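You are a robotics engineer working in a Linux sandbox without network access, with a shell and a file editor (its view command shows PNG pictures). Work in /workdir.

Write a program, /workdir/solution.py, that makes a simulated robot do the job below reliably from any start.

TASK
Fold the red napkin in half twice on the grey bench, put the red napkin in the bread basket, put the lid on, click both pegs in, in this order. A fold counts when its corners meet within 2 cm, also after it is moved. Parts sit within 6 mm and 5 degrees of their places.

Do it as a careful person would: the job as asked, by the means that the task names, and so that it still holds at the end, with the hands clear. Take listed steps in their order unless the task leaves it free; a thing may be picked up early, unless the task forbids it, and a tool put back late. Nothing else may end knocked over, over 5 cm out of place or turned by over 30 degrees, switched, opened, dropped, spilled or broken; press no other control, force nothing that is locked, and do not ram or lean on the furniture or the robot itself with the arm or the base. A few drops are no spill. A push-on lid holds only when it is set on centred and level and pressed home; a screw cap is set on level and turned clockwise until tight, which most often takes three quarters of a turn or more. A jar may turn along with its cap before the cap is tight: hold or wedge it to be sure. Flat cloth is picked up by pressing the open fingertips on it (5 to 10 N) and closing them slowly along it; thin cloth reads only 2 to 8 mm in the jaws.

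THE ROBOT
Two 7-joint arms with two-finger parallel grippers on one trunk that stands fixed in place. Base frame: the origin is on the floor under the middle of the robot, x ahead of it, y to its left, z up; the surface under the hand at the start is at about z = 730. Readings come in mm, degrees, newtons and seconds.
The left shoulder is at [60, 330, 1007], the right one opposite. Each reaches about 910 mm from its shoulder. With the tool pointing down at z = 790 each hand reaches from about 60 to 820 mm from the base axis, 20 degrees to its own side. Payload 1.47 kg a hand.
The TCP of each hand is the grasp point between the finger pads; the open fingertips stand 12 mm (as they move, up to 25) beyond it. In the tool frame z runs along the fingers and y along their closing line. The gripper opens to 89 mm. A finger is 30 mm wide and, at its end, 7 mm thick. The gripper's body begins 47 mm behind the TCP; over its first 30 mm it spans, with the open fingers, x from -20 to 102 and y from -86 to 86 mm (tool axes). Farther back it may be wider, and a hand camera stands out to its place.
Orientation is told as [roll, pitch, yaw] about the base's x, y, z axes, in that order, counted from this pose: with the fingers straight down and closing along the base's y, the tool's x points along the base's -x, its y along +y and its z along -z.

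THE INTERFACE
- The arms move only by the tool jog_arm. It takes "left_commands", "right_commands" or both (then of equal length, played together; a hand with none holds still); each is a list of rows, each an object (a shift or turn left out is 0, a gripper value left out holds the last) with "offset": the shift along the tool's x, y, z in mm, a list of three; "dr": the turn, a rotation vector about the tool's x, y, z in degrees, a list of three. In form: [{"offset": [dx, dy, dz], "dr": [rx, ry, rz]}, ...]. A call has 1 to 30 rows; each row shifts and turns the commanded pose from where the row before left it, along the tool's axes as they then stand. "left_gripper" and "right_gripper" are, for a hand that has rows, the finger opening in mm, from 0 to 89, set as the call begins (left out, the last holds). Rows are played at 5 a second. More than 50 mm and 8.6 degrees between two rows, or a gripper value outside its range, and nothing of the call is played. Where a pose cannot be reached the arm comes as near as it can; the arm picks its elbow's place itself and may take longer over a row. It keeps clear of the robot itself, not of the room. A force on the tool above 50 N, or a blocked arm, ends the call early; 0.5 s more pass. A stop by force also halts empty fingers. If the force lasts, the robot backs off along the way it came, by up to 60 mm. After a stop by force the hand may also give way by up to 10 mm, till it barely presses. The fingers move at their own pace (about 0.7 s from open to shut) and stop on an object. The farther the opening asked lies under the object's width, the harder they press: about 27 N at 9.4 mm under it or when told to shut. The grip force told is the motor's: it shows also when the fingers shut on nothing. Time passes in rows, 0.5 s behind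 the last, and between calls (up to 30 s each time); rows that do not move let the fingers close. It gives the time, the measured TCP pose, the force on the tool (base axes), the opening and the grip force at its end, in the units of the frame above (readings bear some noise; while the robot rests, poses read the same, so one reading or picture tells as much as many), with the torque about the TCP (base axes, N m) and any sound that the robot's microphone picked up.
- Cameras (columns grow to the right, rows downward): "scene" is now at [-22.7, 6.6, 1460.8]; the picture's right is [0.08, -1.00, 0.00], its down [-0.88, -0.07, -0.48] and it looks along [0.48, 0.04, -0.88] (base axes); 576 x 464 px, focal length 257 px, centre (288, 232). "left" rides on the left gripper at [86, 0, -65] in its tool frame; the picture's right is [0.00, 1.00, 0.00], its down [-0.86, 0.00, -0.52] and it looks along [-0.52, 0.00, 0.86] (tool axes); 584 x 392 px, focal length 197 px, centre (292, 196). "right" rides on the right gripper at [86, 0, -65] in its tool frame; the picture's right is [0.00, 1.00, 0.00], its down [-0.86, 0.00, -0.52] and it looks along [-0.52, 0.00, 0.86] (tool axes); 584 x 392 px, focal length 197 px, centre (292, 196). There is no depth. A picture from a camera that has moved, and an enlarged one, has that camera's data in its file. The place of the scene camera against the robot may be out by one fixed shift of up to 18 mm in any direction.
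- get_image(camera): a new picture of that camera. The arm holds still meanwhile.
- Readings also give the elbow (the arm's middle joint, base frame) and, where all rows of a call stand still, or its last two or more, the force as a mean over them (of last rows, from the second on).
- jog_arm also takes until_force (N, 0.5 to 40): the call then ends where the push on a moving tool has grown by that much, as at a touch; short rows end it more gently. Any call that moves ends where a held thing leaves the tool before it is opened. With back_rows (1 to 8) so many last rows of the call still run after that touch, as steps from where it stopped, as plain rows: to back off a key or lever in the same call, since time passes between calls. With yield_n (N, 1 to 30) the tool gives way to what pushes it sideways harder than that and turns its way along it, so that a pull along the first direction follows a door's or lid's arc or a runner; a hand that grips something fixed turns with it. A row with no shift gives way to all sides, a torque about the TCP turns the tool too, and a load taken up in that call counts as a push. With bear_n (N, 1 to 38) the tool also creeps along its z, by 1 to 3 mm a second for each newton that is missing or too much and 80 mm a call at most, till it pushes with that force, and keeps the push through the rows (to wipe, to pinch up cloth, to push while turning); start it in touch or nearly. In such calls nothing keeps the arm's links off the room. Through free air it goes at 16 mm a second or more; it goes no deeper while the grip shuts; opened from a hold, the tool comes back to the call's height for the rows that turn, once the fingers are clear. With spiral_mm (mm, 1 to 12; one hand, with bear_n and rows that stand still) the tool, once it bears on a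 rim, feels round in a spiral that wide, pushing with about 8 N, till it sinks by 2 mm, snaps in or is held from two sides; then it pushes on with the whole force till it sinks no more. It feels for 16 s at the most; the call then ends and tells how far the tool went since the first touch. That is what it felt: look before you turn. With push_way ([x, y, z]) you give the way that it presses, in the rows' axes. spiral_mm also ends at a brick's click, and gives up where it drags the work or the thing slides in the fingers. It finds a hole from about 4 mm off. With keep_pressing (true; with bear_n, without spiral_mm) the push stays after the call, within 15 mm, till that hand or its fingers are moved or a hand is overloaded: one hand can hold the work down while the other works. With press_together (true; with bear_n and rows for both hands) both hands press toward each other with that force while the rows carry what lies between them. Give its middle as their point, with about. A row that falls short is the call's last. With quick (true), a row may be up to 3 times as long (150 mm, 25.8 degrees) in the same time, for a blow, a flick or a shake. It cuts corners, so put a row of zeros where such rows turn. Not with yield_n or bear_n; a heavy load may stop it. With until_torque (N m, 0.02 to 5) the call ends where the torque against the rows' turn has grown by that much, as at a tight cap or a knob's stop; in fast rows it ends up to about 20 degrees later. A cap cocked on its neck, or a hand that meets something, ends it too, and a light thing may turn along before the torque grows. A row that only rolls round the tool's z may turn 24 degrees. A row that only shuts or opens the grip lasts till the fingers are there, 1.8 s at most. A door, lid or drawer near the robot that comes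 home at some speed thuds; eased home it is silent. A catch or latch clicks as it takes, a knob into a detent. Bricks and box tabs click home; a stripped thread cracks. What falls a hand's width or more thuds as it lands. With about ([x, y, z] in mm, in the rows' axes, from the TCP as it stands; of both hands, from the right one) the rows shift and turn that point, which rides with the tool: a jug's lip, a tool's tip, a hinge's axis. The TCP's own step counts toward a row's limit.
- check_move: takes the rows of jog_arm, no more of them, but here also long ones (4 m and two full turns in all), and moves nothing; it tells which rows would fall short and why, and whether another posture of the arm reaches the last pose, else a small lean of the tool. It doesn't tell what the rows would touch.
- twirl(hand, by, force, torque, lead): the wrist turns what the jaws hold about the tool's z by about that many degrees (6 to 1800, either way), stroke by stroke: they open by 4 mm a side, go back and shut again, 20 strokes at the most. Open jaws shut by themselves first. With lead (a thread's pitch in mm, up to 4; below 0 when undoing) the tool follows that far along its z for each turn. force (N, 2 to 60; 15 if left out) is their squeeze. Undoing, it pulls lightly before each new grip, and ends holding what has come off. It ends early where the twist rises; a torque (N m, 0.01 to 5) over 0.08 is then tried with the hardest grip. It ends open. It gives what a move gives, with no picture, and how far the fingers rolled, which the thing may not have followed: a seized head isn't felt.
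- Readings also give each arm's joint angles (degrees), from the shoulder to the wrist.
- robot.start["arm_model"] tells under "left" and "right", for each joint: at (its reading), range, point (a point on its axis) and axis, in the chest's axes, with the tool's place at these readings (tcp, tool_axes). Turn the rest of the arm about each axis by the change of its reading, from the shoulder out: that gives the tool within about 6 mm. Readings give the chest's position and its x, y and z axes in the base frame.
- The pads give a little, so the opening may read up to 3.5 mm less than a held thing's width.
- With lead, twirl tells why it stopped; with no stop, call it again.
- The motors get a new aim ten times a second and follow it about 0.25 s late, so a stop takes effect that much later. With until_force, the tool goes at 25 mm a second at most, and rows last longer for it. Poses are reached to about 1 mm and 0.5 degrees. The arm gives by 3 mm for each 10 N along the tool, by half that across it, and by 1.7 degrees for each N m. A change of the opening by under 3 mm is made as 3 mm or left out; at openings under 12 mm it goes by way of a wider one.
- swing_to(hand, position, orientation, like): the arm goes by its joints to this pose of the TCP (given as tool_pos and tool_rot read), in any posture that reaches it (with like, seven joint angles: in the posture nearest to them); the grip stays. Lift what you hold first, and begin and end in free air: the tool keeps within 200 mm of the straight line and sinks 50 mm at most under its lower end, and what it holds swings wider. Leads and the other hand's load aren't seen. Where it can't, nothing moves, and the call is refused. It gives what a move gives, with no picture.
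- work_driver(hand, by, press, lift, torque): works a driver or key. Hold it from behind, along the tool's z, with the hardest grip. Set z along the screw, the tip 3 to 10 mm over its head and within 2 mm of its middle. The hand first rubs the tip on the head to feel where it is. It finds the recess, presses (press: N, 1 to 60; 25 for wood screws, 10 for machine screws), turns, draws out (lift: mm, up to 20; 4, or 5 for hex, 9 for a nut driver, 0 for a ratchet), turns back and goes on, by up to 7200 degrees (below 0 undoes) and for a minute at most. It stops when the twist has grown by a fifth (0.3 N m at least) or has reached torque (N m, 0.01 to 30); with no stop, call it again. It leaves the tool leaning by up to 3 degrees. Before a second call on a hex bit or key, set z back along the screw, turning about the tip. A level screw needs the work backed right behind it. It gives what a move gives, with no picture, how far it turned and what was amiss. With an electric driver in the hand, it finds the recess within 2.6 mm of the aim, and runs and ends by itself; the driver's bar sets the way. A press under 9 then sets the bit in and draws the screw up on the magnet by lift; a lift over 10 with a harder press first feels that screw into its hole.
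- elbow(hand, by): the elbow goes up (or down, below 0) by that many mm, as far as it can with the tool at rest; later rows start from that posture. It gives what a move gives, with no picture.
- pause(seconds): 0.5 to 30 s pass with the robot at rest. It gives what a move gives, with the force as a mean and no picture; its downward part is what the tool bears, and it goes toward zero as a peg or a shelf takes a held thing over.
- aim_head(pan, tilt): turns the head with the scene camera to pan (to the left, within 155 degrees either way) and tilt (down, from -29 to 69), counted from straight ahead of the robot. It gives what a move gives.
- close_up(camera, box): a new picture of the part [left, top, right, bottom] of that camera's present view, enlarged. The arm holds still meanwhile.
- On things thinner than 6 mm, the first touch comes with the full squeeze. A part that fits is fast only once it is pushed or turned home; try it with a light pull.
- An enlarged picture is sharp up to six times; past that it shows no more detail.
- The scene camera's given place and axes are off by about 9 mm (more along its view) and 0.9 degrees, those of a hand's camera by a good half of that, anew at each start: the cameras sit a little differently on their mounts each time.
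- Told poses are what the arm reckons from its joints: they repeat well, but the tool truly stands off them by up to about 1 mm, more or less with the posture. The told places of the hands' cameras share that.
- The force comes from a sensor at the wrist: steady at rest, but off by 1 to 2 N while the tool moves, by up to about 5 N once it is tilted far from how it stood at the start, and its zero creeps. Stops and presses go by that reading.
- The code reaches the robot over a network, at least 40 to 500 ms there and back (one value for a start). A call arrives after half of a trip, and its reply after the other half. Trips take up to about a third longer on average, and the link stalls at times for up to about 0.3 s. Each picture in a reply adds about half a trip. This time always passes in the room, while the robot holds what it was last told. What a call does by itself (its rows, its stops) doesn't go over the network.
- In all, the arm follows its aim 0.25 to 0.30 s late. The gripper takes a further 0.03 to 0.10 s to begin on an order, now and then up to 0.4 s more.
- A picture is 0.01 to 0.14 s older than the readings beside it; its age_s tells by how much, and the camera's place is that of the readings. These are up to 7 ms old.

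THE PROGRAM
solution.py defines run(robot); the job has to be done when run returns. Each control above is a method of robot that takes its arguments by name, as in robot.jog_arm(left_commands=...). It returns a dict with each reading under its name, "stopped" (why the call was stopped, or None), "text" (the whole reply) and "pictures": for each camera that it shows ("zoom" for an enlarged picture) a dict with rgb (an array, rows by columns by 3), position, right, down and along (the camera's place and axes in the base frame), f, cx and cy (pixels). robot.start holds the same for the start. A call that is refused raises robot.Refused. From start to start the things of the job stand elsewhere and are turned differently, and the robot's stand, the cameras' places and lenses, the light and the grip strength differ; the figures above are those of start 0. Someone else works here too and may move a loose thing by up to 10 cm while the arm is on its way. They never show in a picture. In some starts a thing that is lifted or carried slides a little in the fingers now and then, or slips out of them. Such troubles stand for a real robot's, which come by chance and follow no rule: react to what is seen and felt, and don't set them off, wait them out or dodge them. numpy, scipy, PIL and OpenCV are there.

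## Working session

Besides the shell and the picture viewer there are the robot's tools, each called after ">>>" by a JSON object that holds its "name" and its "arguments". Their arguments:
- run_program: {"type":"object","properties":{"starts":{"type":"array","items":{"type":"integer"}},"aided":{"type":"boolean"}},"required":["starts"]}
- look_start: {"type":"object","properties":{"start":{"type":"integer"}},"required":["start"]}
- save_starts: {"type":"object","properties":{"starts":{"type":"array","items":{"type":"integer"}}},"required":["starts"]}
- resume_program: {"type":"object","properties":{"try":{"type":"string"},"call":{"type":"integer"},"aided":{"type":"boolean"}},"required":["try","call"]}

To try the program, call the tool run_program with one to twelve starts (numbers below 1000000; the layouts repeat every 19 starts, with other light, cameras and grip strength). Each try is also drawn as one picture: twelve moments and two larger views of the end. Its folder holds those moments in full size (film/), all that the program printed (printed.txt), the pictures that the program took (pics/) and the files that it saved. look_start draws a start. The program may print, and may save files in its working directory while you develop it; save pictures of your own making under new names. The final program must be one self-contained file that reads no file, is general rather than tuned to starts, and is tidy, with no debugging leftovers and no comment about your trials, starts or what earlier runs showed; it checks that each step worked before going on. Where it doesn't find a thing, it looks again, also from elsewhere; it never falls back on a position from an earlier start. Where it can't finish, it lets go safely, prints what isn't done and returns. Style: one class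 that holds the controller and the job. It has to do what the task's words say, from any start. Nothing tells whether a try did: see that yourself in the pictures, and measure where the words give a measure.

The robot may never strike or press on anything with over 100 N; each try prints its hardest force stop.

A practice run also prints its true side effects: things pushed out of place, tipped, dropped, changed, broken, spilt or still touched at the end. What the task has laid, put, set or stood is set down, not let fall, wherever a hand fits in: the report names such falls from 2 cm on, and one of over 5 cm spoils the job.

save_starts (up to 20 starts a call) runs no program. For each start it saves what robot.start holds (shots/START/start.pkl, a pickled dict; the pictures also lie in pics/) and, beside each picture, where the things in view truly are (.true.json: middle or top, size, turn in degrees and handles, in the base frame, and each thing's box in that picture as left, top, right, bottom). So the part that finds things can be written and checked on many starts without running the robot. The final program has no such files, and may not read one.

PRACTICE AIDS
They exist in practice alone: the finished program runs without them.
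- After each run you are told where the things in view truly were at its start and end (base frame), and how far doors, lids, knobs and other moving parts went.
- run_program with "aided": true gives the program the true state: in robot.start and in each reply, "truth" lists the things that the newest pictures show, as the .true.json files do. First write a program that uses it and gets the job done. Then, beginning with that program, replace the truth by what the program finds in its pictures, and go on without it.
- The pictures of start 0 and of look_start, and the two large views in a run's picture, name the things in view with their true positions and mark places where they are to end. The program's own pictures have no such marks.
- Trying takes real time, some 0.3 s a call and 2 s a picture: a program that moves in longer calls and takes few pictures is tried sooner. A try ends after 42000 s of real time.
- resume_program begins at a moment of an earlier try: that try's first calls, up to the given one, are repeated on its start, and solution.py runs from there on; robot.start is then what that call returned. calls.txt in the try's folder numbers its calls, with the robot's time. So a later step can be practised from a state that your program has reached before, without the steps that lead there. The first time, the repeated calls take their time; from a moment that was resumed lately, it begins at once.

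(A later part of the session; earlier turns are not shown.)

```bash
cd /workdir; cat src/f_cloth.py
```

```text
    # ------------------------------------------------------------ room for the napkin

    def plan_zone(self):
        """Choose the middle of the square on which the napkin is spread, between the basket and the lid."""
        xy, near = self.bench_grid(4.).xy.reshape(-1, 2), self.wall - BENCH_DEPTH
        right = xy[weave_distance(xy, self.basket) < 0, 1].max()
        left = xy[weave_distance(xy, self.lid) < 0, 1].min()
        x, y = max(near + 185, 370 + near / 2), max(right + 195, min(0, left - 230))
        if self.rack and self.rack.centre[1] - 46 < y + 195:
            y = max(self.rack.centre[1] - 241, (right + self.rack.centre[1] - 46) / 2)
        self.zone = at((x, y))
        self.lane = xy[(abs(xy[:, 1] - y) < 205) & (xy[:, 0] < x + 270)][::7]

    def view_napkin(self):
        """Map the napkin from above, wherever it lies."""
        centre = at(self.heap.mean(0)) if len(self.heap) else self.zone
        for _ in range(3):
            hand = 'left' if centre[1] > -70 else 'right'
            other = HANDS[hand == 'left']
            self.travel({hand: self.viewpoint(hand, centre, 480), other: self.rest_pose(other)}, settle=2)
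            view, grid = self.picture(hand, centre, 245), make_grid(centre, (290, 250), 1.2)
            napkin = map_napkin(view, grid)
            if napkin and napkin.whole:
                self.heap = grid.xy[napkin.mask][::40]
                self.note_pegs(view, grid)
                return napkin
            points = find_napkin(self.picture(hand), self.bench_grid())
            if not len(points):
                break
            centre = at((points.min(0) + points.max(0)) / 2)
        raise RuntimeError('the napkin is not seen')

    def clear_zone(self, napkin):
        """Move one thing that is in the napkin's way, if there is any. Gives whether there was."""
        if weave_distance(self.lane, self.lid).min() < 0:
            spot = self.free_spot(['left'], 168, lambda xy: np.linalg.norm(xy - self.lid.centre[:2], axis=1), [self.lid], 135, 170)
            if spot is not None:
                self.carry_lid('left', spot)
                return True
        room = lambda peg, points: np.linalg.norm(points - peg.centre[:2], axis=1).min()
        pegs = [peg for peg in self.pegs if room(peg, self.lane) < 35 or room(peg, self.heap) < 50]
        if not pegs:
            return False
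        peg = max(pegs, key=lambda peg: room(peg, self.heap))
        if room(peg, self.heap) < 32:
            self.uncover(napkin, peg)
            return True
        hand = 'left' if norm((peg.centre - SHOULDER['left'])[:2]) < 690 or peg.centre[1] > 0 else 'right'
        peg = self.examine(hand, peg)
        if not peg.whole:
            self.lay_peg(hand, peg)
            return True
        spot = self.free_spot([hand], 48, lambda xy: np.linalg.norm(xy - peg.centre[:2], axis=1), [peg], 80, 150)
        if spot is None:
            raise RuntimeError('there is no room for a peg')
        self.move_peg(hand, peg, spot)
        return True

    def uncover(self, napkin, peg):
        """Lift the napkin off a peg that it touches."""
        away = unit(napkin.centre - at(peg.centre))
        inner = self.heap[np.linalg.norm(self.heap - peg.centre[:2], axis=1) > 55]
        place = at(inner[np.argmin(np.linalg.norm(inner - (peg.centre + 45 * away)[:2], axis=1))])
        hand = 'left' if place[1] > -20 else 'right'
        pose = min((self.cloth_pose(hand, place, bearing(away) + turn) for turn in (0, 180)), key=lambda pose: self.strain(hand, pose, 50))
        self.make_room(hand, place)
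        self.pinch({hand: pose}, 50, 8)
        self.go({hand: [shifted(pose, UP * 60 + 25 * away), shifted(pose, UP * 60 + 85 * away), shifted(pose, UP * 25 + 95 * away)]}, step=25.)
        self.let_go(hand, 60, 90.)

    # ------------------------------------------------------------ holding cloth

    def cloth_pose(self, hand, place, yaw, leans=(), uneven=2.):
        """A pose with both fingertips about level that leans at least as far as each of leans says."""
        pose = self.aim(hand, place, yaw, 50, uneven)
        lean = pose.lean
        for least in leans:
            lean = lean + max(0, norm(least) - lean @ unit(least)) * unit(least)
        return make_pose(place, pose.yaw, lean)

    def press(self, poses, opening, force):
        """Set the fingertips on the napkin and bear on it."""
        width = lambda hand: opening[hand] if isinstance(opening, dict) else opening
        low = {hand: shifted(pose, UP * (2 + pose.tip[2] - fingertips(pose, width(hand))[:, 2].min())) for hand, pose in poses.items()}
        self.travel({hand: shifted(pose, UP * 22) for hand, pose in low.items()}, grip=opening, height=95.)
        self.move(low, step=6., until_force=force)
        for _ in range(5):
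            self.hold(poses, 2, bear_n=force)
            if all(self.force(hand)[2] > force / 2 for hand in poses):
                break

    def pinch(self, poses, opening, force):
        """Press the open fingertips on the napkin and close them along it."""
        self.press(poses, opening, force)
        if self.hold(poses, 1, grip=0, bear_n=force, limit=True):
            self.hold(poses, 1, grip=0, bear_n=force)
        self.move({hand: shifted(self.pose(hand), UP * 12) for hand in poses})
        if not all(.6 < self.opening(hand) < 17 for hand in poses):
            raise RuntimeError('the napkin was not caught')

    def pair_poses(self, centre, height, gap, askew, turn=0., pitch=0., uneven=40., roll=0.):
        """Both hands side by side about centre, facing along turn, the fingers pitched that way.

        They close across the line between them, cameras outside, but for the turn that askew gives for each.
        """
        ways = {hand: -SIDE[hand] * heading(turn + 90) for hand in HANDS}
        return {hand: self.cloth_pose(hand, at(centre - way * gap / 2, height), bearing(way) + askew[hand],
                                      [(lean_apart(gap) - SIDE[hand] * roll) * way, pitch * heading(turn)], uneven) for hand, way in ways.items()}

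    def both(self, stations, **options):
        """Take both hands through pairs of poses."""
        self.go({hand: [station[hand] for station in stations] for hand in HANDS}, within=25., **options)

    # ------------------------------------------------------------ spreading the napkin

    def hold_grip(self, hand, hold, wide):
        """How to pinch a hold: place, turn of the hand against the edge, and opening."""
        if hold.inward is None:
            return hold.place, 0, 50
        if self.variant == 'perp' and wide:
            return hold.place + 34 * hold.corner * hold.way + 10 * hold.inward, -90 * SIDE[hand], 50
        if self.variant == 'diag' and hold.corner:
            return hold.place + 18 * (hold.way + hold.inward), wrap(bearing(hold.way + hold.inward) - bearing(hold.way)), 84
        return hold.place + 20 * hold.corner * hold.way + 10 * hold.inward, 0, 50

    def pair_grips(self, holds):
        """Ways for both hands to take two holds, with their costs."""
        wide = norm(holds[0].place - holds[1].place) > 180 + 34 * sum(hold.corner for hold in holds)
        places, askews, openings = zip(*(self.hold_grip(hand, hold, wide) for hand, hold in zip(HANDS, holds)))
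        line = places[0] - places[1]
        turn, gap = wrap(bearing(line) - 90), norm(line)
        if abs(turn) > 105 or min(place[0] for place in places) < self.wall - BENCH_DEPTH + 15:
            return
        for flipped in [()] + [('left',), ('right',)] * (gap > 225 or abs(askews[0]) > 80) + [HANDS] * (gap > 290 or abs(askews[0]) > 80):
            cost, poses, turned = .2 * max(0, abs(turn) - 55) + 3 * len(flipped), {}, {}
            for hand, hold, place, askew in zip(HANDS, holds, places, askews):
                turned[hand] = askew - SIDE[hand] * 180 * (hand in flipped)
                square, middle = 180 + SIDE[hand] * 90 + turn, bearing(outward(hand, place)) + 180
                bent, most = wrap(bearing(hold.way) - square), np.clip(gap - 110, 15, 65)
                yaw = np.clip(square + np.clip(bent, -most, most) + turned[hand], middle - 160, middle + 160)
                poses[hand] = self.cloth_pose(hand, place, yaw, [lean_apart(gap) * heading(yaw - turned[hand])])
                cost += .5 * abs(square + bent + turned[hand] - yaw) + self.strain(hand, shifted(poses[hand], UP * 3), 50)
                cost += 3 * max(0, abs(square - turn + turned[hand] - 180 + SIDE[hand] * 30) - 160)
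            left, right = (hull(poses[hand], 50) @ unit(line) for hand in HANDS)
            cost += 5 * max(0, 10 - left.min() + right.max())
            yield cost, SimpleNamespace(poses=poses, askew=turned, opening=dict(zip(HANDS, openings)),
                                        reach=NAPKIN - 4 - sum(hold.way @ (place - hold.place) if hold.corner else 17 for hold, place in zip(holds, places)),
                                        edge=holds[0].inward is not None)

    def choose_holds(self, napkin, doubt):
        """The best grip to lift the napkin with, and the way along x to lay it.

        That way keeps the same face down. An edge that led the last time is passed over; doubt adds chance.
        """
        choices = []
        for merit, holds in sorted(find_holds(napkin), key=lambda pair: -pair[0])[:25]:
            merit += doubt * self.chance.random()
            for a, b in (holds, holds[::-1]):
                way = 1 if (napkin.centre - a.place) @ across(a.place - b.place) > 0 else -1
                again = way == self.way and unit(a.place - b.place)[1] > .8
                choices += [(merit - cost - 25 * again, grip, way) for cost, grip in self.pair_grips((a, b))]
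        if not choices:
            raise RuntimeError('the napkin shows no places to lift it by')
        return max(choices, key=lambda choice: choice[0])[1:]

    def spread(self, napkin, doubt):
        """Lift the napkin with both hands, draw it taut and lay it out with a long drag."""
        grip, way = self.choose_holds(napkin, doubt)
        gap = norm(grip.poses['left'].tip - grip.poses['right'].tip)
        pair = lambda x, height, gap: self.pair_poses(vec(x, self.zone[1], 0), height, gap, grip.askew)
        length = NAPKIN - 10 + 35 * (gap < 230)
        end = max(self.zone[0] + (190 if grip.edge else 150) * way, self.wall - BENCH_DEPTH + (30 if grip.edge else 70))
        start, top = np.clip(end - way * (length + 70), 270, min(790, self.wall - 110)), length + 20
        self.pinch(grip.poses, grip.opening, 8)
        lifted = pair(start, top, gap)
        stations = [{hand: self.hover(hand, self.pose(hand), 50, 0) for hand in HANDS}]
        for share in (.25, .5, .75):
            stations.append({hand: self.hover(hand, between(stations[0][hand], lifted[hand], share), 0, 0) for hand in HANDS})
            apart = stations[-1]['left'].tip - stations[-1]['right'].tip
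            for hand in HANDS:
                stations[-1][hand].tip += SIDE[hand] * (gap * unit(apart) - apart) / 2
        self.heap, self.way = self.zone[None, :2], way
        self.both(stations + [lifted], step=35.)
        if gap < grip.reach - 8 and all(self.opening(hand) > .6 for hand in HANDS):
            self.move(pair(start, top, grip.reach + 6), step=10., until_force=3.5)
            gap = min(norm(self.pose('left').tip - self.pose('right').tip) - 3, grip.reach)
        else:
            self.hold(HANDS, 4)
        path = (start + way * 50, top - 35), (start + way * (top - 60), 45), (end, 14)
        self.both([pair(x, height, gap) for x, height in path], step=35.)
        self.hold(HANDS, 1, grip=60)
        self.both([pair(end + way * 10, 70, gap)])

    def smooth(self, napkin, way):
        """Press on one edge of the napkin and draw it that way along x, which rolls out what lies folded under it."""
        inner = napkin.grid.xy[morph(napkin.mask, cv2.MORPH_ERODE, 14 / napkin.grid.step)]
        ends = {hand: inner[np.argmax(inner @ vec(way, SIDE[hand] * .5))] for hand in HANDS}
        line = ends['left'] - ends['right']
        places = {hand: inner[np.argmin(np.linalg.norm(inner - ends[hand] + SIDE[hand] * .12 * line - vec(5 * way, 0), axis=1))] for hand in HANDS}
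        line, middle = at(places['left']) - at(places['right']), at(places['left'] + places['right']) * vec(.5, .5, 1)
        goal = middle + vec(100 * way, np.clip(self.zone[1] - napkin.centre[1], -20, 20), 0)
        goal[0] = np.clip(goal[0], self.wall - BENCH_DEPTH + 20, min(self.wall - 100, 830))
        pair = lambda middle, line: self.pair_poses(middle, 0, norm(line), dict.fromkeys(HANDS, 0), bearing(line) - 90)
        first, last = pair(middle, line), pair(goal, norm(line) * unit(line * vec(.4, 1, 0)))
        if line[1] < 130 or abs(line[0]) > 90 or any(self.strain(hand, poses[hand], 0) > 30 for poses in (first, last) for hand in HANDS):
            return
        self.press(first, 0, 4)
        self.move({hand: shifted(self.pose(hand), last[hand].tip - first[hand].tip) for hand in HANDS}, step=12., bear_n=4)
        self.go({hand: self.hover(hand, self.pose(hand), 50, 0) for hand in HANDS}, within=25.)
        self.heap = self.zone[None, :2]

    # ------------------------------------------------------------ folding

    def crowding(self, points):
        """How badly cloth at these points would meet things or leave the bench (0: not at all)."""
        room = np.min([self.clearance(points), points[:, 0] - self.wall + BENCH_DEPTH, self.wall - points[:, 0]], 0)
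        return 4 * max(0, 15 - room.min())

    def fold(self, left, right, wanted, turn, askew, opening, force, pitch=0., roll=0.):
        """Pinch up a ridge through two places, lift the napkin by it, and lay both halves down together.

        The fold leads, against the way turn, and the napkin's middle ends near the place wanted.
        """
        def laid(goal, along, height, share=1.):
            return self.pair_poses(goal - along * heading(turn), height, gap, askew, turn, pitch * share, roll=roll)

        def cost(goal):
            stations = laid(goal, -140, 170, .4), laid(goal, -5, 45), laid(goal, end, low), laid(goal, 95, low, .7)
            return (.1 * norm(goal - wanted) + self.crowding(goal + swept)
                    + sum(self.strain(hand, pose, wide) for poses in stations for hand, pose in poses.items()))

        gap, centre, first = norm(left - right), (left + right) / 2, wrap(bearing(left - right) - 90)
        wide, hang, end = 44 - pitch / 3.5, (NAPKIN - opening) / 2, 88 - opening / 2
        low = max(10, 7 + max(BENCH_Z - hull(pose, wide)[:, 2].min() for pose in laid(wanted, end, 0).values()))
        swept = np.array([u * heading(turn) + v * (gap / 2 + 25) * heading(turn + 90) for u in range(-90, 140, 20) for v in np.linspace(-1, 1, 15)])
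        goal = min((wanted + vec(x, y, 0) for x in range(-100, 61, 20) for y in range(-60, 61, 20)), key=cost)
        poses = self.pair_poses(centre, 0, gap, askew, first, uneven=2., roll=roll)
        self.pinch(poses, opening, force)
        start = goal + 140 * heading(turn)
        stations = [self.pair_poses(centre + share * (start - centre), hang + 34, gap, askew, first + share * (turn - first), roll=roll) for share in (0, .33, .67, 1)]
        self.heap = goal[None, :2]
        self.both([{hand: shifted(pose, UP * 100) for hand, pose in poses.items()}], step=25.)
        where(self, 'lifted')
        self.both(stations, step=25., settle=4)
        where(self, 'hanging')
        path = (-135, hang + 14, .4), (-85, hang - 16, .7), (end - 70, 45), (end - 25, max(30, low)), (end, low)
        self.both([laid(goal, *step) for step in path], step=25.)
        where(self, 'laid')
        self.hold(HANDS, 1, grip=wide)
        self.both([laid(goal, 95, low, .7), laid(goal, 105, 80, .3)], step=20.)

    def fold_once(self, middles, rim=9.):
        way = middles['left'].way
        self.fold(middles['left'].place + 20 * way + rim / 2 * across(way), middles['right'].place - 20 * way + rim / 2 * across(way), self.zone + vec(10, 10, 0), FIRST_FOLD,
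                  {'left': 0, 'right': 180}, 47, 8)

    def fold_again(self, napkin, opening, force, pitch, roll=10., inset=18.):
        centre, way, _ = bounding_box(napkin, FIRST_FOLD)
        u, v = (napkin.outline - centre[:2]) @ way[:2], (napkin.outline - centre[:2]) @ across(way)[:2]
        fold, rim = (np.median(u[(abs(v) < 40) & (side * u > 0)]) for side in (-1, 1))
        self.fold(centre + (fold + 20) * way, centre + (rim - inset) * way, self.zone + vec(85, 0, 0), 0, dict.fromkeys(HANDS, 0), opening, force, pitch, roll)

    def put_napkin(self, napkin, kind):
        """Take the twice folded napkin by its four corners, and draw it over a corner of the basket into it."""
        centre, way, sizes = bounding_box(napkin, 0)
        sign = -1 if kind == 'D' else 1
        corner, out = centre + sign * ((sizes[0] / 2 - 4) * way - (sizes[1] / 2 - 4) * across(way)), sign * unit(way - across(way))
        place, yaw, opening = {'A': (corner - 16 * out, bearing(out) + 90, 64), 'B': (corner - 22 * way + 12 * across(way), bearing(way), 56),
                               'C': (corner - 27 * out, bearing(out), 89), 'D': (corner - 27 * out, bearing(out), 89)}[kind]
        basket, options = self.basket.centre, []
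        for entry in (heading(self.basket.yaw + turn) for turn in (45, 135, 225, 315)):
            toward = bearing(basket - 215 * entry - place)
            bends = wrap(toward - bearing(out)), wrap(bearing(entry) - toward)
            for flip in (0, 180):
                pick = self.cloth_pose('right', place, yaw + flip)
                aim = lambda along, height, entry=entry, yaw=pick.yaw + sum(bends): self.aim('right', at(basket + along * entry, height), yaw, opening)
                cost = abs(bends[0]) + abs(bends[1]) + 400 * (abs(aim(0, 0).yaw - pick.yaw - sum(bends)) > 1)
                cost += self.strain('right', shifted(pick, UP * 3), opening) + sum(self.strain('right', aim(*step), 30, [self.basket]) for step in ((-215, 105), (105, 25)))
                options.append((cost, pick, aim))
        _, pick, aim = min(options, key=lambda option: option[0])
        self.make_room('right', place)
        self.pinch({'right': pick}, opening, 8)
        self.go({'right': [shifted(pick, UP * 40 + 15 * out), aim(-215, 105), aim(-60, 90)]}, step=22.)
        self.heap = basket[None, :2]
        self.go({'right': [aim(60, 45), aim(108, 25), aim(95, 10)]}, step=18.)
        self.let_go('right', 50, 90.)
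```

```bash
cd /workdir; cat dev/debug.py dev/k2.py dev/k5.py; cat build.sh res.sh show.sh lg.sh
```

```text
import os, builtins, time, pickle, traceback, glob
_log = open('log.txt', 'a', buffering=1)
np.set_printoptions(suppress=True, linewidth=200, precision=1)
def log(*a): builtins.print(*a, file=_log)
class Proxy:
    def __init__(s, robot): s.r = robot; s.start = robot.start; s.Refused = robot.Refused; s.n = 0; s.t = 0; s.truth = robot.start.get('truth'); s.job = None
    def __getattr__(s, name):
        f = getattr(s.r, name)
        def call(**kw):
            import sys
            fr = sys._getframe(1); names = []
            while fr and len(names) < 7:
                if fr.f_code.co_name not in ('jog', 'move', 'go', 'run', 'attempt', '_pic', '_ch', '_pi', 'both', 'main', '<module>', '<dictcomp>', '<listcomp>', '<lambda>') and fr.f_code.co_filename.endswith('solution.py'): names.append(fr.f_code.co_name)
                fr = fr.f_back
            t = time.time(); o = f(**kw); s.n += 1; s.t = o.get('time_s', s.t)
            if o.get('truth'): s.truth = o['truth']
            txt = f"#{s.n} {s.t:.1f} r{time.time()-t:.1f} {'/'.join(names[::-1][-4:])} {name[:4]} " + ' '.join(f'{k}={v if not isinstance(v, list) or "commands" not in k else len(v)}'.replace('_commands', '').replace('_gripper', 'G') for k, v in kw.items())
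            for h in HANDS:
                if h + '_commands' in kw or kw.get('hand') == h:
                    R = Rotation.from_euler('xyz', o[h + '_tool_rot'], degrees=True).as_matrix() @ TOOL_DOWN; y, l = yaw_and_lean(R)
                    txt += f"\n      {h[0]} {np.array(o[h+'_tool_pos'])+TIP*R[:,2]} y{y:.0f} l{l[:2].round()} F{o[h+'_ft_force']}{o[h+'_torque'] if 'bear_n' in kw else ''} o{o[h+'_opening']}/{o[h+'_finger_force']:.0f} J{np.round(o[h+'_joint angles']).astype(int).tolist()}"
            if name not in ('close_up', 'get_image'):
                for l in o['text'].split('\n'):
                    if l and not l.startswith(('time_s', 'left_', 'right_', 'chest', 'head', 'left joints allow', 'right joints allow')): txt += '\n      > ' + l[:260]
            else:
                s.last = o
            log(txt)
            return o
        return call
def mark(job, tag):
    d = {k: v for k, v in vars(job).items() if k not in ('robot', 'state', '_view')}
    pickle.dump(d, open(f'state_{tag}.pkl', 'wb')); log('MARK', tag, 'call', job.robot.n, 't', job.robot.t)
def restore(job, path):
    vars(job).update(pickle.load(open(path, 'rb')))
    if 'left_tool_pos' not in job.state: job.state.update(job.robot.pause(seconds=.5))
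def start_no(): return int(os.getcwd().split('start')[-1].split('_')[0])
def truth(job, name):
    return [t for t in job.robot.truth or [] if t['name'] == name and 'centre' in t]
def run(robot):
    job = Job(Proxy(robot))
    try: main(job)
    except Exception as e:
        log(traceback.format_exc()); builtins.print('ERR', str(e)[:80])

_looks = []
def keep(job, tag, view=None, **more):
    """save the newest picture with truth"""
    view = view or job._view; t = [t for t in job.robot.truth or [] if t['name'] == 'red napkin']; t = t[0] if t else None
    v = SimpleNamespace(**vars(view)); v.rgb = cv2.imencode('.png', view.rgb[:, :, ::-1])[1]
    _looks.append(dict(tag=tag, view=v, truth=t, call=job.robot.n, t=job.robot.t, zone=job.zone, **more)); pickle.dump(_looks, open('looks.pkl', 'wb'))
    if t:
        Q = np.array(t['own_corners']); d = lambda a, b: int(norm(Q[a] - Q[b]))
        log('RES', tag, 'call', job.robot.n, 't', round(job.robot.t), 'sides', d(0, 1), d(1, 2), d(2, 3), d(3, 0), 'diag', d(0, 2), d(1, 3), 'open', t['lies_open'], 'top', t['top_z'] - 730)
    else: log('RES', tag, 'call', job.robot.n, 't', round(job.robot.t))
_picture = Job.picture
def _pic(job, *a, **k):
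    job._view = _picture(job, *a, **k); return job._view
Job.picture = _pic
_choose = Job.choose_holds
def _ch(job, *a):
    g, way = _choose(job, *a); poses = g.poses; log('RES holds', g.askew, g.opening, way, [(p.tip[:2].round(), round(p.yaw), p.lean[:2].round()) for p in poses.values()])
    if _looks: _looks[-1]['spots'] = list(poses.values()); pickle.dump(_looks, open('looks.pkl', 'wb'))
    return g, way
Job.choose_holds = _ch

def own(job):
    job.robot.get_image(camera='scene'); t = truth(job, 'red napkin')
    return np.array(t[0]['own_corners']) if t else None
def where(job, tag):
    Q = own(job)
    if Q is not None:
        t = truth(job, 'red napkin')[0]
        log('RES', tag, (Q - [0, 0, 730]).astype(int).tolist(), 'max', int(spatial.distance.pdist(Q).max()), 'open', t['lies_open'], 'top', t['top_z'] - 730, 'op', job.opening('left'), job.opening('right'))
    return Q

_pinch = Job.pinch
def _pi(job, poses, *a):
    try: _pinch(job, poses, *a)
    finally:
        log('RES op', [job.opening(h) for h in poses])
        if getattr(job, 'verbose', 0): where(job, 'pinched'); tips(job, 'pinched', list(poses))
Job.pinch = _pi

_tips = []
def tips(job, tag, hands=('right',)):
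    for h in hands:
        L = job.lens[h]; (u, v), f = L.centre, L.f
        rgb = job.robot.close_up(camera=h, box=[int(u - .5 * f), int(v - .1 * f), int(u + .5 * f), int(v + .57 * f)])['pictures']['zoom']['rgb']
        im = np.ascontiguousarray(np.asarray(rgb)[:, :, ::-1]); cv2.putText(im, f'{tag} {h[0]} {job.opening(h)}', (4, 22), 0, .8, (0, 255, 255), 2)
        _tips.append(im); cv2.imwrite('tip_%02d.png' % len(_tips), im)
def recover(job):
    for h in HANDS:
        if job.opening(h) < 30:
            job.hold([h], 1, grip=60)
    job.rest(*HANDS)
def upkeep(job):
    for h in HANDS:
        J = job.state[h + '_joint angles']
        if max(abs(J[0]), abs(J[2])) > 70: job.straighten(h)
def main(job):
    k = start_no() - 20; job.variant = ['perp', 'par', 'diag'][k % 3]; kind = 'CABD'[k % 4]; pitch = [40, 55][k // 3 % 2]
    log('RES', job.variant, kind, pitch)
    job.calibrate()
    for h in HANDS: job.straighten(h)
    job.survey(); mid = None; job.plan_zone(); log('RES zone', job.zone, job.wall, len(job.pegs), job.rack)
    passes = 0; tag = 'p0'; laid = False
    for n in range(26):
        try:
            upkeep(job)
            nap = job.view_napkin(); keep(job, tag); mark(job, 'n%d' % n)
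            if job.clear_zone(nap): log('RES cleared'); continue
            mid = find_middle_line(nap)
            if mid: break
            if laid and nap.area > .6 * NAPKIN ** 2: laid = False; job.smooth(nap, -job.way); tag = 'p%ds' % passes; continue
            if passes >= 6: break
            passes += 1; tag = 'p%d' % passes; job.spread(nap, 0 if passes < 5 else 20); laid = True
        except RuntimeError as e:
            log('RES RETRY', e); recover(job)
    if not mid: return
    mark(job, 'flat')
    job.fold_once(mid); nap = job.view_napkin(); keep(job, 'half'); mark(job, 'half'); upkeep(job)
    job.fold_again(nap, pitch); nap = job.view_napkin(); keep(job, 'quarter'); mark(job, 'quarter'); where(job, 'Q'); upkeep(job)
    job.put_napkin(nap, kind); job._view = job.look('right', at(job.basket.centre, 8), 170, 400); keep(job, 'basket'); where(job, 'B')
def test(job, op, F, inset, drag):
    nap = job.view_napkin(); centre, way, (width, length) = bounding_box(nap, FIRST_FOLD)
    Q0 = own(job)
    c = centre; a, b = c - (width / 2 - 22) * way, c + (width / 2 - inset) * way
    poses = job.pair_poses((a + b) / 2, 0, norm(a - b), dict.fromkeys(HANDS, 0), wrap(bearing(a - b) - 90), uneven=2.)
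    job.travel({h: shifted(p, UP * (25 if h == 'left' else 35)) for h, p in poses.items()}, grip=op)
    def pinch(h, F):
        pose = poses[h]; low = shifted(pose, UP * (2 + pose.tip[2] - fingertips(pose, op)[:, 2].min()))
        job.move({h: low}, step=6., until_force=F)
        for _ in range(5):
            job.hold([h], 2, bear_n=F)
            if job.force(h)[2] > F / 2: break
        job.hold([h], 1, grip=0, bear_n=F)
    pinch('left', F)
    pose = poses['right']; low = {'left': shifted(poses['left'], UP * 15), 'right': shifted(pose, UP * (6 + pose.tip[2] - fingertips(pose, 0)[:, 2].min()))}
    job.move({h: [p, shifted(p, -drag * way)] for h, p in low.items()}, step=10., settle=1); tips(job, 'drag')
    Q = own(job); log('RES drag', ((Q - Q0) @ across(way)).round(), ((Q - Q0) @ way).round(), job.opening('left'))
    poses = {h: shifted(p, -drag * way) for h, p in poses.items()}; c = c - drag * way
    job.hold(['right'], 1, grip=0); job.move({'right': shifted(poses['right'], UP * 18)}); tips(job, 'pinched')
    Q = own(job); log('RES moved', ((Q - Q0) @ across(way)).round(), ((Q - Q0) @ way).round())
    job.both([{h: shifted(p, UP * 185) for h, p in poses.items()}], step=25., settle=3)
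    Q = own(job); log('RES hanging z', Q[:, 2] - 730, 'u', ((Q - c) @ way).round(), job.opening('left'), job.opening('right'))
def main(job):
    restore(job, '../058_start%d/state_half.pkl' % start_no())
    test(job, 48, 12, 27, 26)
#!/bin/sh
cd /workdir; cat src/*.py dev/debug.py "$@" > solution.py; python3 -c "import ast;ast.parse(open('solution.py').read())"
#!/bin/bash
# res.sh RUN : one line a start
for d in runs/$1*; do echo -n "${d##*start}: "; grep "RES\|Error" $d/log.txt | grep -v "holds\|RES op\|p0 \|cleared\|zone\|log(" | sed 's/RES //; s/call [0-9]* t [0-9]* sides//; s/diag.*open//; s/ top \([0-9]*\).0/ z\1/; s/stopped in //' | cut -c1-70 | tr -s ' ' | tr '\n' '|'; echo; done
#!/bin/bash
# show.sh COLS SCALE HALF SKIP RUN...
cd /workdir; date; c=$1; s=$2; h=$3; k=$4; shift 4
for r in "$@"; do for d in runs/$r*; do echo $d; grep "RES\|Error" $d/log.txt | grep -v "sides\|raise\|RES box" | sed 's/RES //; s/, /,/g' | cut -c1-150; done; done; python3 dev/sheet.py $c $s $h $k "$@"
#!/bin/bash
# compact log: lg.sh DIR [from-pattern]
grep -v "^#[0-9]* [0-9.]* r[0-9.]* [a-z_/]* \(clos\|get_\)" $1/log.txt | sed 's/ J\[.*//; s/; the commanded pose.*//; s/stopped in row/row/; s/the force on the tool changed by as much as was asked/touch/; s/ r[0-9]*\.[0-9] / /; s/main\///; s/jog_ //; s/l\[ *-\?0\. *-\?0\.\] //' | tr -s ' ' | awk '/^ /{printf "%s", $0; next}{printf "\n%s", $0}' | cut -c1-${2:-230}
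```

```bash
cd /workdir; cat src/e_rigid.py
```

```text
    # ------------------------------------------------------------ the lid

    def set_down(self, hand, pose, early=14., late=5., force=4.):
        """Lower what a hand holds till it touches, about at pose. Gives how far over pose that was."""
        self.travel({hand: shifted(pose, UP * early)}, height=early + pose.tip[2] - BENCH_Z)
        self.move({hand: shifted(pose, -UP * late)}, step=4., until_force=force)
        return self.pose(hand).tip[2] - pose.tip[2]

    def let_go(self, hand, opening, rise=60.):
        """Open a little and rise."""
        self.hold([hand], 1, grip=opening)
        pose = self.pose(hand)
        self.go({hand: [shifted(pose, -25 * pose.axes[:, 2]), self.hover(hand, pose, rise, opening)]}, step=25.)

    def carry_lid(self, hand, centre, yaw=None, level=0.):
        """Take the lid by its knob and set it down at centre, with its holes along yaw, so high over the bench."""
        lid = self.lid
        self.locate(hand, lid)
        yaw = lid.yaw if yaw is None else yaw
        options = [(wrist_yaw(hand, lid.centre, lid.yaw + 90 + a), wrist_yaw(hand, centre, yaw + 90 + b))
                   for a in (0, 180) for b in (0, 180)]
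        (pick_yaw, _), (put_yaw, _) = min(options, key=lambda o: max(o[0][1], o[1][1], 110) + .3 * abs(o[0][0] - o[1][0]))
        pick = self.aim(hand, at(lid.centre, KNOB_GRIP), pick_yaw, 50)
        self.travel({hand: shifted(pick, UP * 75)}, grip=50, settle=1)
        pair = find_hole_pair(self.picture(hand), lid.centre, TAB_TOP, LID_HOLE)
        if not pair or norm(pair.centre - lid.centre) > 8:
            raise RuntimeError('the lid is no longer where it was')
        pick = shifted(pick, pair.centre - lid.centre)
        self.go({hand: shifted(pick, UP * 22)})
        if self.move({hand: pick}, step=6., until_force=8):
            raise RuntimeError('the fingers landed on the knob')
        self.hold([hand], 1, grip=0)
        if not 12 < self.opening(hand) < 36:
            raise RuntimeError('the knob was missed')
        held = self.pose(hand)
        put = make_pose(at(centre, held.tip[2] - BENCH_Z + level), put_yaw, spin(UP * (put_yaw - pick_yaw)) @ held.lean)
        self.make_room(hand, centre)
        high = KNOB_GRIP + 75
        self.go({hand: shifted(held, UP * 75)}, step=20.)
        self.go({hand: make_pose(at(centre, high), put.yaw, put.lean)}, step=30.)
        if self.opening(hand) < 12:
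            raise RuntimeError('the lid slipped out')
        lid.centre, lid.yaw = at(centre), yaw
        early = self.set_down(hand, put, early=26.)
        self.let_go(hand, 50)
        return early

    # ------------------------------------------------------------ the pegs

    def examine(self, hand, peg):
        """Look at a peg from close above. Gives the peg as it lies now."""
        centre = peg.centre
        for _ in range(3):
            found = self.note_pegs(self.look(hand, centre, 60, 200, pitch=0., grip=40), make_grid(centre, 60, .5))
            if found and min(norm(peg.centre - centre) for peg in found) < 30:
                return min(found, key=lambda peg: norm(peg.centre - centre))
            found = found or self.note_pegs(self.look(hand, centre, 190, 380), make_grid(centre, 190, 1.2))
            if not found:
                break
            centre = min((peg.centre for peg in found), key=lambda place: norm(place - centre))
        raise RuntimeError('a peg is no longer where it was')

    def peg_grips(self, hand, peg, by_pin=False):
        """Ways to take a lying peg as (cost, pose, opening), best first: across its head, or else by its ends."""
        kinds = [(offset, askew, 38 + abs(askew) / 4, abs(offset + 11) + abs(askew) / 2)
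                 for offset in (-19, -11, -3, 3) for askew in (0, -12, 12)]
        kinds += [(0, 90 + askew, 58, 25 + abs(askew)) for askew in (0, -6, 6)]
        kinds = [(offset, turn + flip, opening, cost) for offset, turn, opening, cost in kinds for flip in (0, 180)]
        grips = []
        for offset, turn, opening, cost in [(PIN_GRIP, 180, 26, 0)] if by_pin else kinds:
            yaw = bearing(peg.way) + turn
            tip = at(peg.centre + offset * peg.way, 5)
            pitch = self.aim(hand, tip, yaw, opening, uneven=7.).lean @ heading(yaw)
            pose = self.aim(hand, tip + .18 * pitch * heading(yaw), yaw, opening, uneven=7.)
            sink = min(fingertips(pose, width)[:, 2].min() for width in (opening, opening - 14)) - BENCH_Z - 1.5
            pose = shifted(pose, -UP * sink)
            cost += self.strain(hand, pose, opening, [peg]) + .03 * wrist_yaw(hand, pose.tip, yaw)[1]
            grips.append((cost + by_pin * 2 * norm(pose.lean), pose, opening))
        return sorted(grips, key=lambda grip: grip[0])

    def take_peg(self, hand, peg, pose, opening):
        """Close a hand on a lying peg. Gives the pose at which it was taken."""
        self.make_room(hand, pose.tip)
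        self.travel({hand: shifted(pose, -pose.axes[:, 2] * 28)}, grip=opening, height=80.)
        if self.move({hand: pose}, step=6., until_force=8) and self.pose(hand).tip[2] > pose.tip[2] + 4:
            raise RuntimeError('the fingers landed on something beside the peg')
        self.hold([hand], 1, grip=40 if opening > 50 else 0)
        if not self.holding(hand):
            raise RuntimeError('the peg was missed')
        self.pegs = [other for other in self.pegs if other is not peg]
        return self.pose(hand)

    def move_peg(self, hand, peg, spot):
        """Bring a peg to spot, its pin away from the robot; one that lies by the wall is only drawn off it."""
        _, pose, opening = self.peg_grips(hand, peg)[0]
        held = self.take_peg(hand, peg, pose, opening)
        if opening > 50:
            spot, rotation = peg.centre - vec(85, 0, 0), np.eye(3)
            self.go({hand: shifted(held, vec(-85, 0, 1.5))}, step=12.)
        else:
            middle = bearing(outward(hand, spot)) + 180
            turns = [wrap(way - bearing(peg.way)) + lap for way in (0, 45, -45, 90) for lap in (-360, 0, 360)]
            turn = next((turn for turn in turns if abs(held.yaw + turn - middle) < 140), middle - held.yaw)
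            rotation = spin(UP * turn)
            put = make_pose(at(spot, PEG_RADIUS) + rotation @ (held.tip - peg.centre), held.yaw + turn, rotation @ held.lean)
            self.make_room(hand, spot)
            self.travel({hand: shifted(put, UP * 10)}, height=self.headroom(held.tip, spot))
            if not self.holding(hand):
                raise RuntimeError('the peg slipped out')
            self.move({hand: shifted(put, -UP * 1.5)}, step=4., until_force=3)
        self.let_go(hand, opening)
        self.pegs.append(SimpleNamespace(centre=at(spot, PEG_RADIUS), way=rotation @ peg.way, whole=True))
        return self.pegs[-1]

    def lay_peg(self, hand, peg):
        """Lay down a peg that stands on its head."""
        way = unit(at((self.wall - BENCH_DEPTH / 2, 0)) - at(peg.centre))
        pose = self.aim(hand, at(peg.centre, 8), bearing(way), 44)
        held = self.take_peg(hand, peg, pose, 44)
        tilted = make_pose(at(peg.centre + 40 * way, 22), held.yaw, -way * 45)
        self.go({hand: [shifted(held, UP * 25), shifted(tilted, UP * 12)]}, step=20.)
        self.move({hand: shifted(tilted, -UP * 12)}, step=4., until_force=3)
        self.let_go(hand, 44)

    def headroom(self, start, end):
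        """How high fingertips have to pass between two places."""
        points = np.linspace(start, end, 30)
        return 105. if min(weave_distance(points, thing).min() for thing in (self.lid, self.basket)) < 70 else 38.

    def fetch_peg(self):
        """Take a loose peg by its pin with the left hand."""
        if not self.pegs:
            raise RuntimeError('no loose peg is seen')
        peg = min(self.pegs, key=lambda peg: self.peg_grips('left', peg, by_pin=True)[0][0])
        for _ in range(5):
            hand = 'left' if peg.centre[1] > -100 else 'right'
            peg = self.examine(hand, peg)
            if not peg.whole:
                self.lay_peg(hand, peg)
                continue
            cost, pose, opening = self.peg_grips('left', peg, by_pin=True)[0]
            if hand == 'left' and cost < 12:
                return self.take_peg(hand, peg, pose, opening)
            near = (peg.centre[:2] + 2 * vec(self.wall - 320, 130)) / 3
            spot = self.free_spot({hand, 'left'}, 70, lambda xy: np.linalg.norm(xy - near, axis=1), [peg], edge=130, back=200)
            peg = self.move_peg(hand, peg, spot)
        raise RuntimeError('the peg does not lie so that its pin can be taken')

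    def hand_over(self, insert, seat):
        """Pass the peg, held by its pin, to the right hand, so that it hangs upright at the pose insert."""
        head_way = unit((0, -1, 1))
        place = vec(min(self.wall - 300, 540), max(self.basket.centre[1] + 380, 40), BENCH_Z + 75)
        give = make_pose(place, 270, (0, -45, 0))
        top = place - give.axes[:, 2] * (PEG_RADIUS - 1.5) + head_way * (PIN_GRIP + PEG_LENGTH / 2)
        frame = tool_axes(180, (0, 45, 0)) @ tool_axes(insert.yaw).T
        take = make_pose(top + frame @ (insert.tip - seat), *yaw_and_lean(frame @ insert.axes))
        take.yaw = wrist_yaw('right', take.tip, take.yaw)[0]
        self.travel({'left': give, 'right': shifted(take, head_way * 60)}, grip={'left': 0, 'right': 40}, height=75.)
        if not self.holding('left'):
            raise RuntimeError('the peg slipped out')
        self.go({'left': give, 'right': shifted(take, head_way * 22)}, settle=1)
        if self.move({'right': take}, step=6., until_force=6):
            raise RuntimeError('the right hand met the peg end on')
        self.hold(['right'], 1, grip=0)
        if not 14 < self.opening('right') < 25:
            raise RuntimeError('the right hand missed the peg')
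        self.hold(['left'], 1, grip=40)
        self.go({'left': shifted(give, -give.axes[:, 2] * 60)}, step=20., settle=1)

    def hole_pose(self, hole, outside, height, opening):
        """The right hand's pose so far outside and over the top of a seated peg, closing along the lid's rim."""
        out = unit(at(hole) - self.basket.centre)
        poses = [self.aim('right', at(hole, PEG_TOP + height) + outside * out, bearing(way), opening) for way in (out, -out)]
        return min(poses, key=lambda pose: self.strain('right', pose, opening, [self.basket, self.lid]))

    def stand_peg(self, index):
        """Stand a peg in one of the holes, through the lid's tab."""
        if not self.holding('right'):
            self.fetch_peg()
            hole = self.basket.holes[index]
            self.hand_over(self.hole_pose(hole, 3, -HEAD_GRIP, 40), at(hole, PEG_TOP))
        hole, sightings = self.basket.holes[index], []
        middle = bearing(outward('right', hole)) + 180
        for yaw in sorted((middle - 90, middle + 90), key=lambda yaw: abs(yaw - self.pose('right').yaw)):
            sightings += find_holes(self.look('right', hole, 35, 200, yaw, 0.), hole, BLOCK_TOP, BASKET_HOLE, 25)[:1]
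        if len(sightings) < 2 or norm(sightings[0][1] - sightings[1][1]) > 8:
            raise RuntimeError('the hole for the peg is not seen')
        self.basket.holes[index] = (sightings[0][1] + sightings[1][1]) / 2
        insert = self.hole_pose(self.basket.holes[index], 3, -HEAD_GRIP, 40)
        self.travel({'right': shifted(insert, UP * 30)}, height=110., settle=1)
        if not self.holding('right'):
            raise RuntimeError('the peg slipped out')
        self.move({'right': shifted(insert, UP * 2)}, step=4., until_force=10)
        if self.pose('right').tip[2] - insert.tip[2] > 11:
            self.hold(['right'], 3, bear_n=10, spiral_mm=4)
        pose = self.pose('right')
        if pose.tip[2] - insert.tip[2] > 11:
            self.go({'right': shifted(pose, UP * 30)}, step=15.)
            raise RuntimeError('the peg does not enter its hole')
        self.basket.holes[index] += (pose.tip - insert.tip) * vec(1, 1, 0)
        self.let_go('right', 40, 38.)

    def press_peg(self, index):
        """Click a standing peg home with closed fingers.

        A slow push would tip the basket, so the pushes are short, each a little deeper than the last.
        """
        pose = self.hole_pose(self.basket.holes[index], 0, 0, 0)
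        inward = -outward('right', pose.tip)
        self.hold(['right'], 1, grip=0)
        self.travel({'right': shifted(pose, UP * 18)}, height=PEG_TOP + 24, settle=1)
        for depth in (14, 21, 25, 29, 33, 37, 37, 0):
            if not self.move({'right': shifted(pose, -UP * 4)}, step=3., until_force=2):
                break
            top = self.pose('right')
            if top.tip[2] - pose.tip[2] < (4 if self.snaps > index else 1.5):
                self.go({'right': self.hover('right', pose, 50, 0)})
                return
            if depth:
                self.move({'right': shifted(top, 2 * inward - 2.5 * UP)}, settle=1)
                top = self.pose('right')
                self.move({'right': [shifted(top, depth * (BEND * inward - UP)), shifted(top, 2.5 * UP - 2 * inward),
                                     shifted(top, 12 * UP - 2 * inward)]}, limit=True)
        raise RuntimeError('the peg does not click in')

    def peg_stands(self, index):
        """Whether a peg's head shows over one of the holes."""
        top = at(self.basket.holes[index], PEG_TOP + 4)
        grid = make_grid(top, 40, .7)
        head = colours(*top_view(self.look('right', top, 50, 200, pitch=0.), grid, PEG_TOP + 4)).peg
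        return head[np.linalg.norm(grid.xy - top[:2], axis=-1) < 12].mean() > .35

    def click_peg(self, index, again):
        if not (again and not self.holding('right') and self.peg_stands(index)):
            self.stand_peg(index)
        self.press_peg(index)
```

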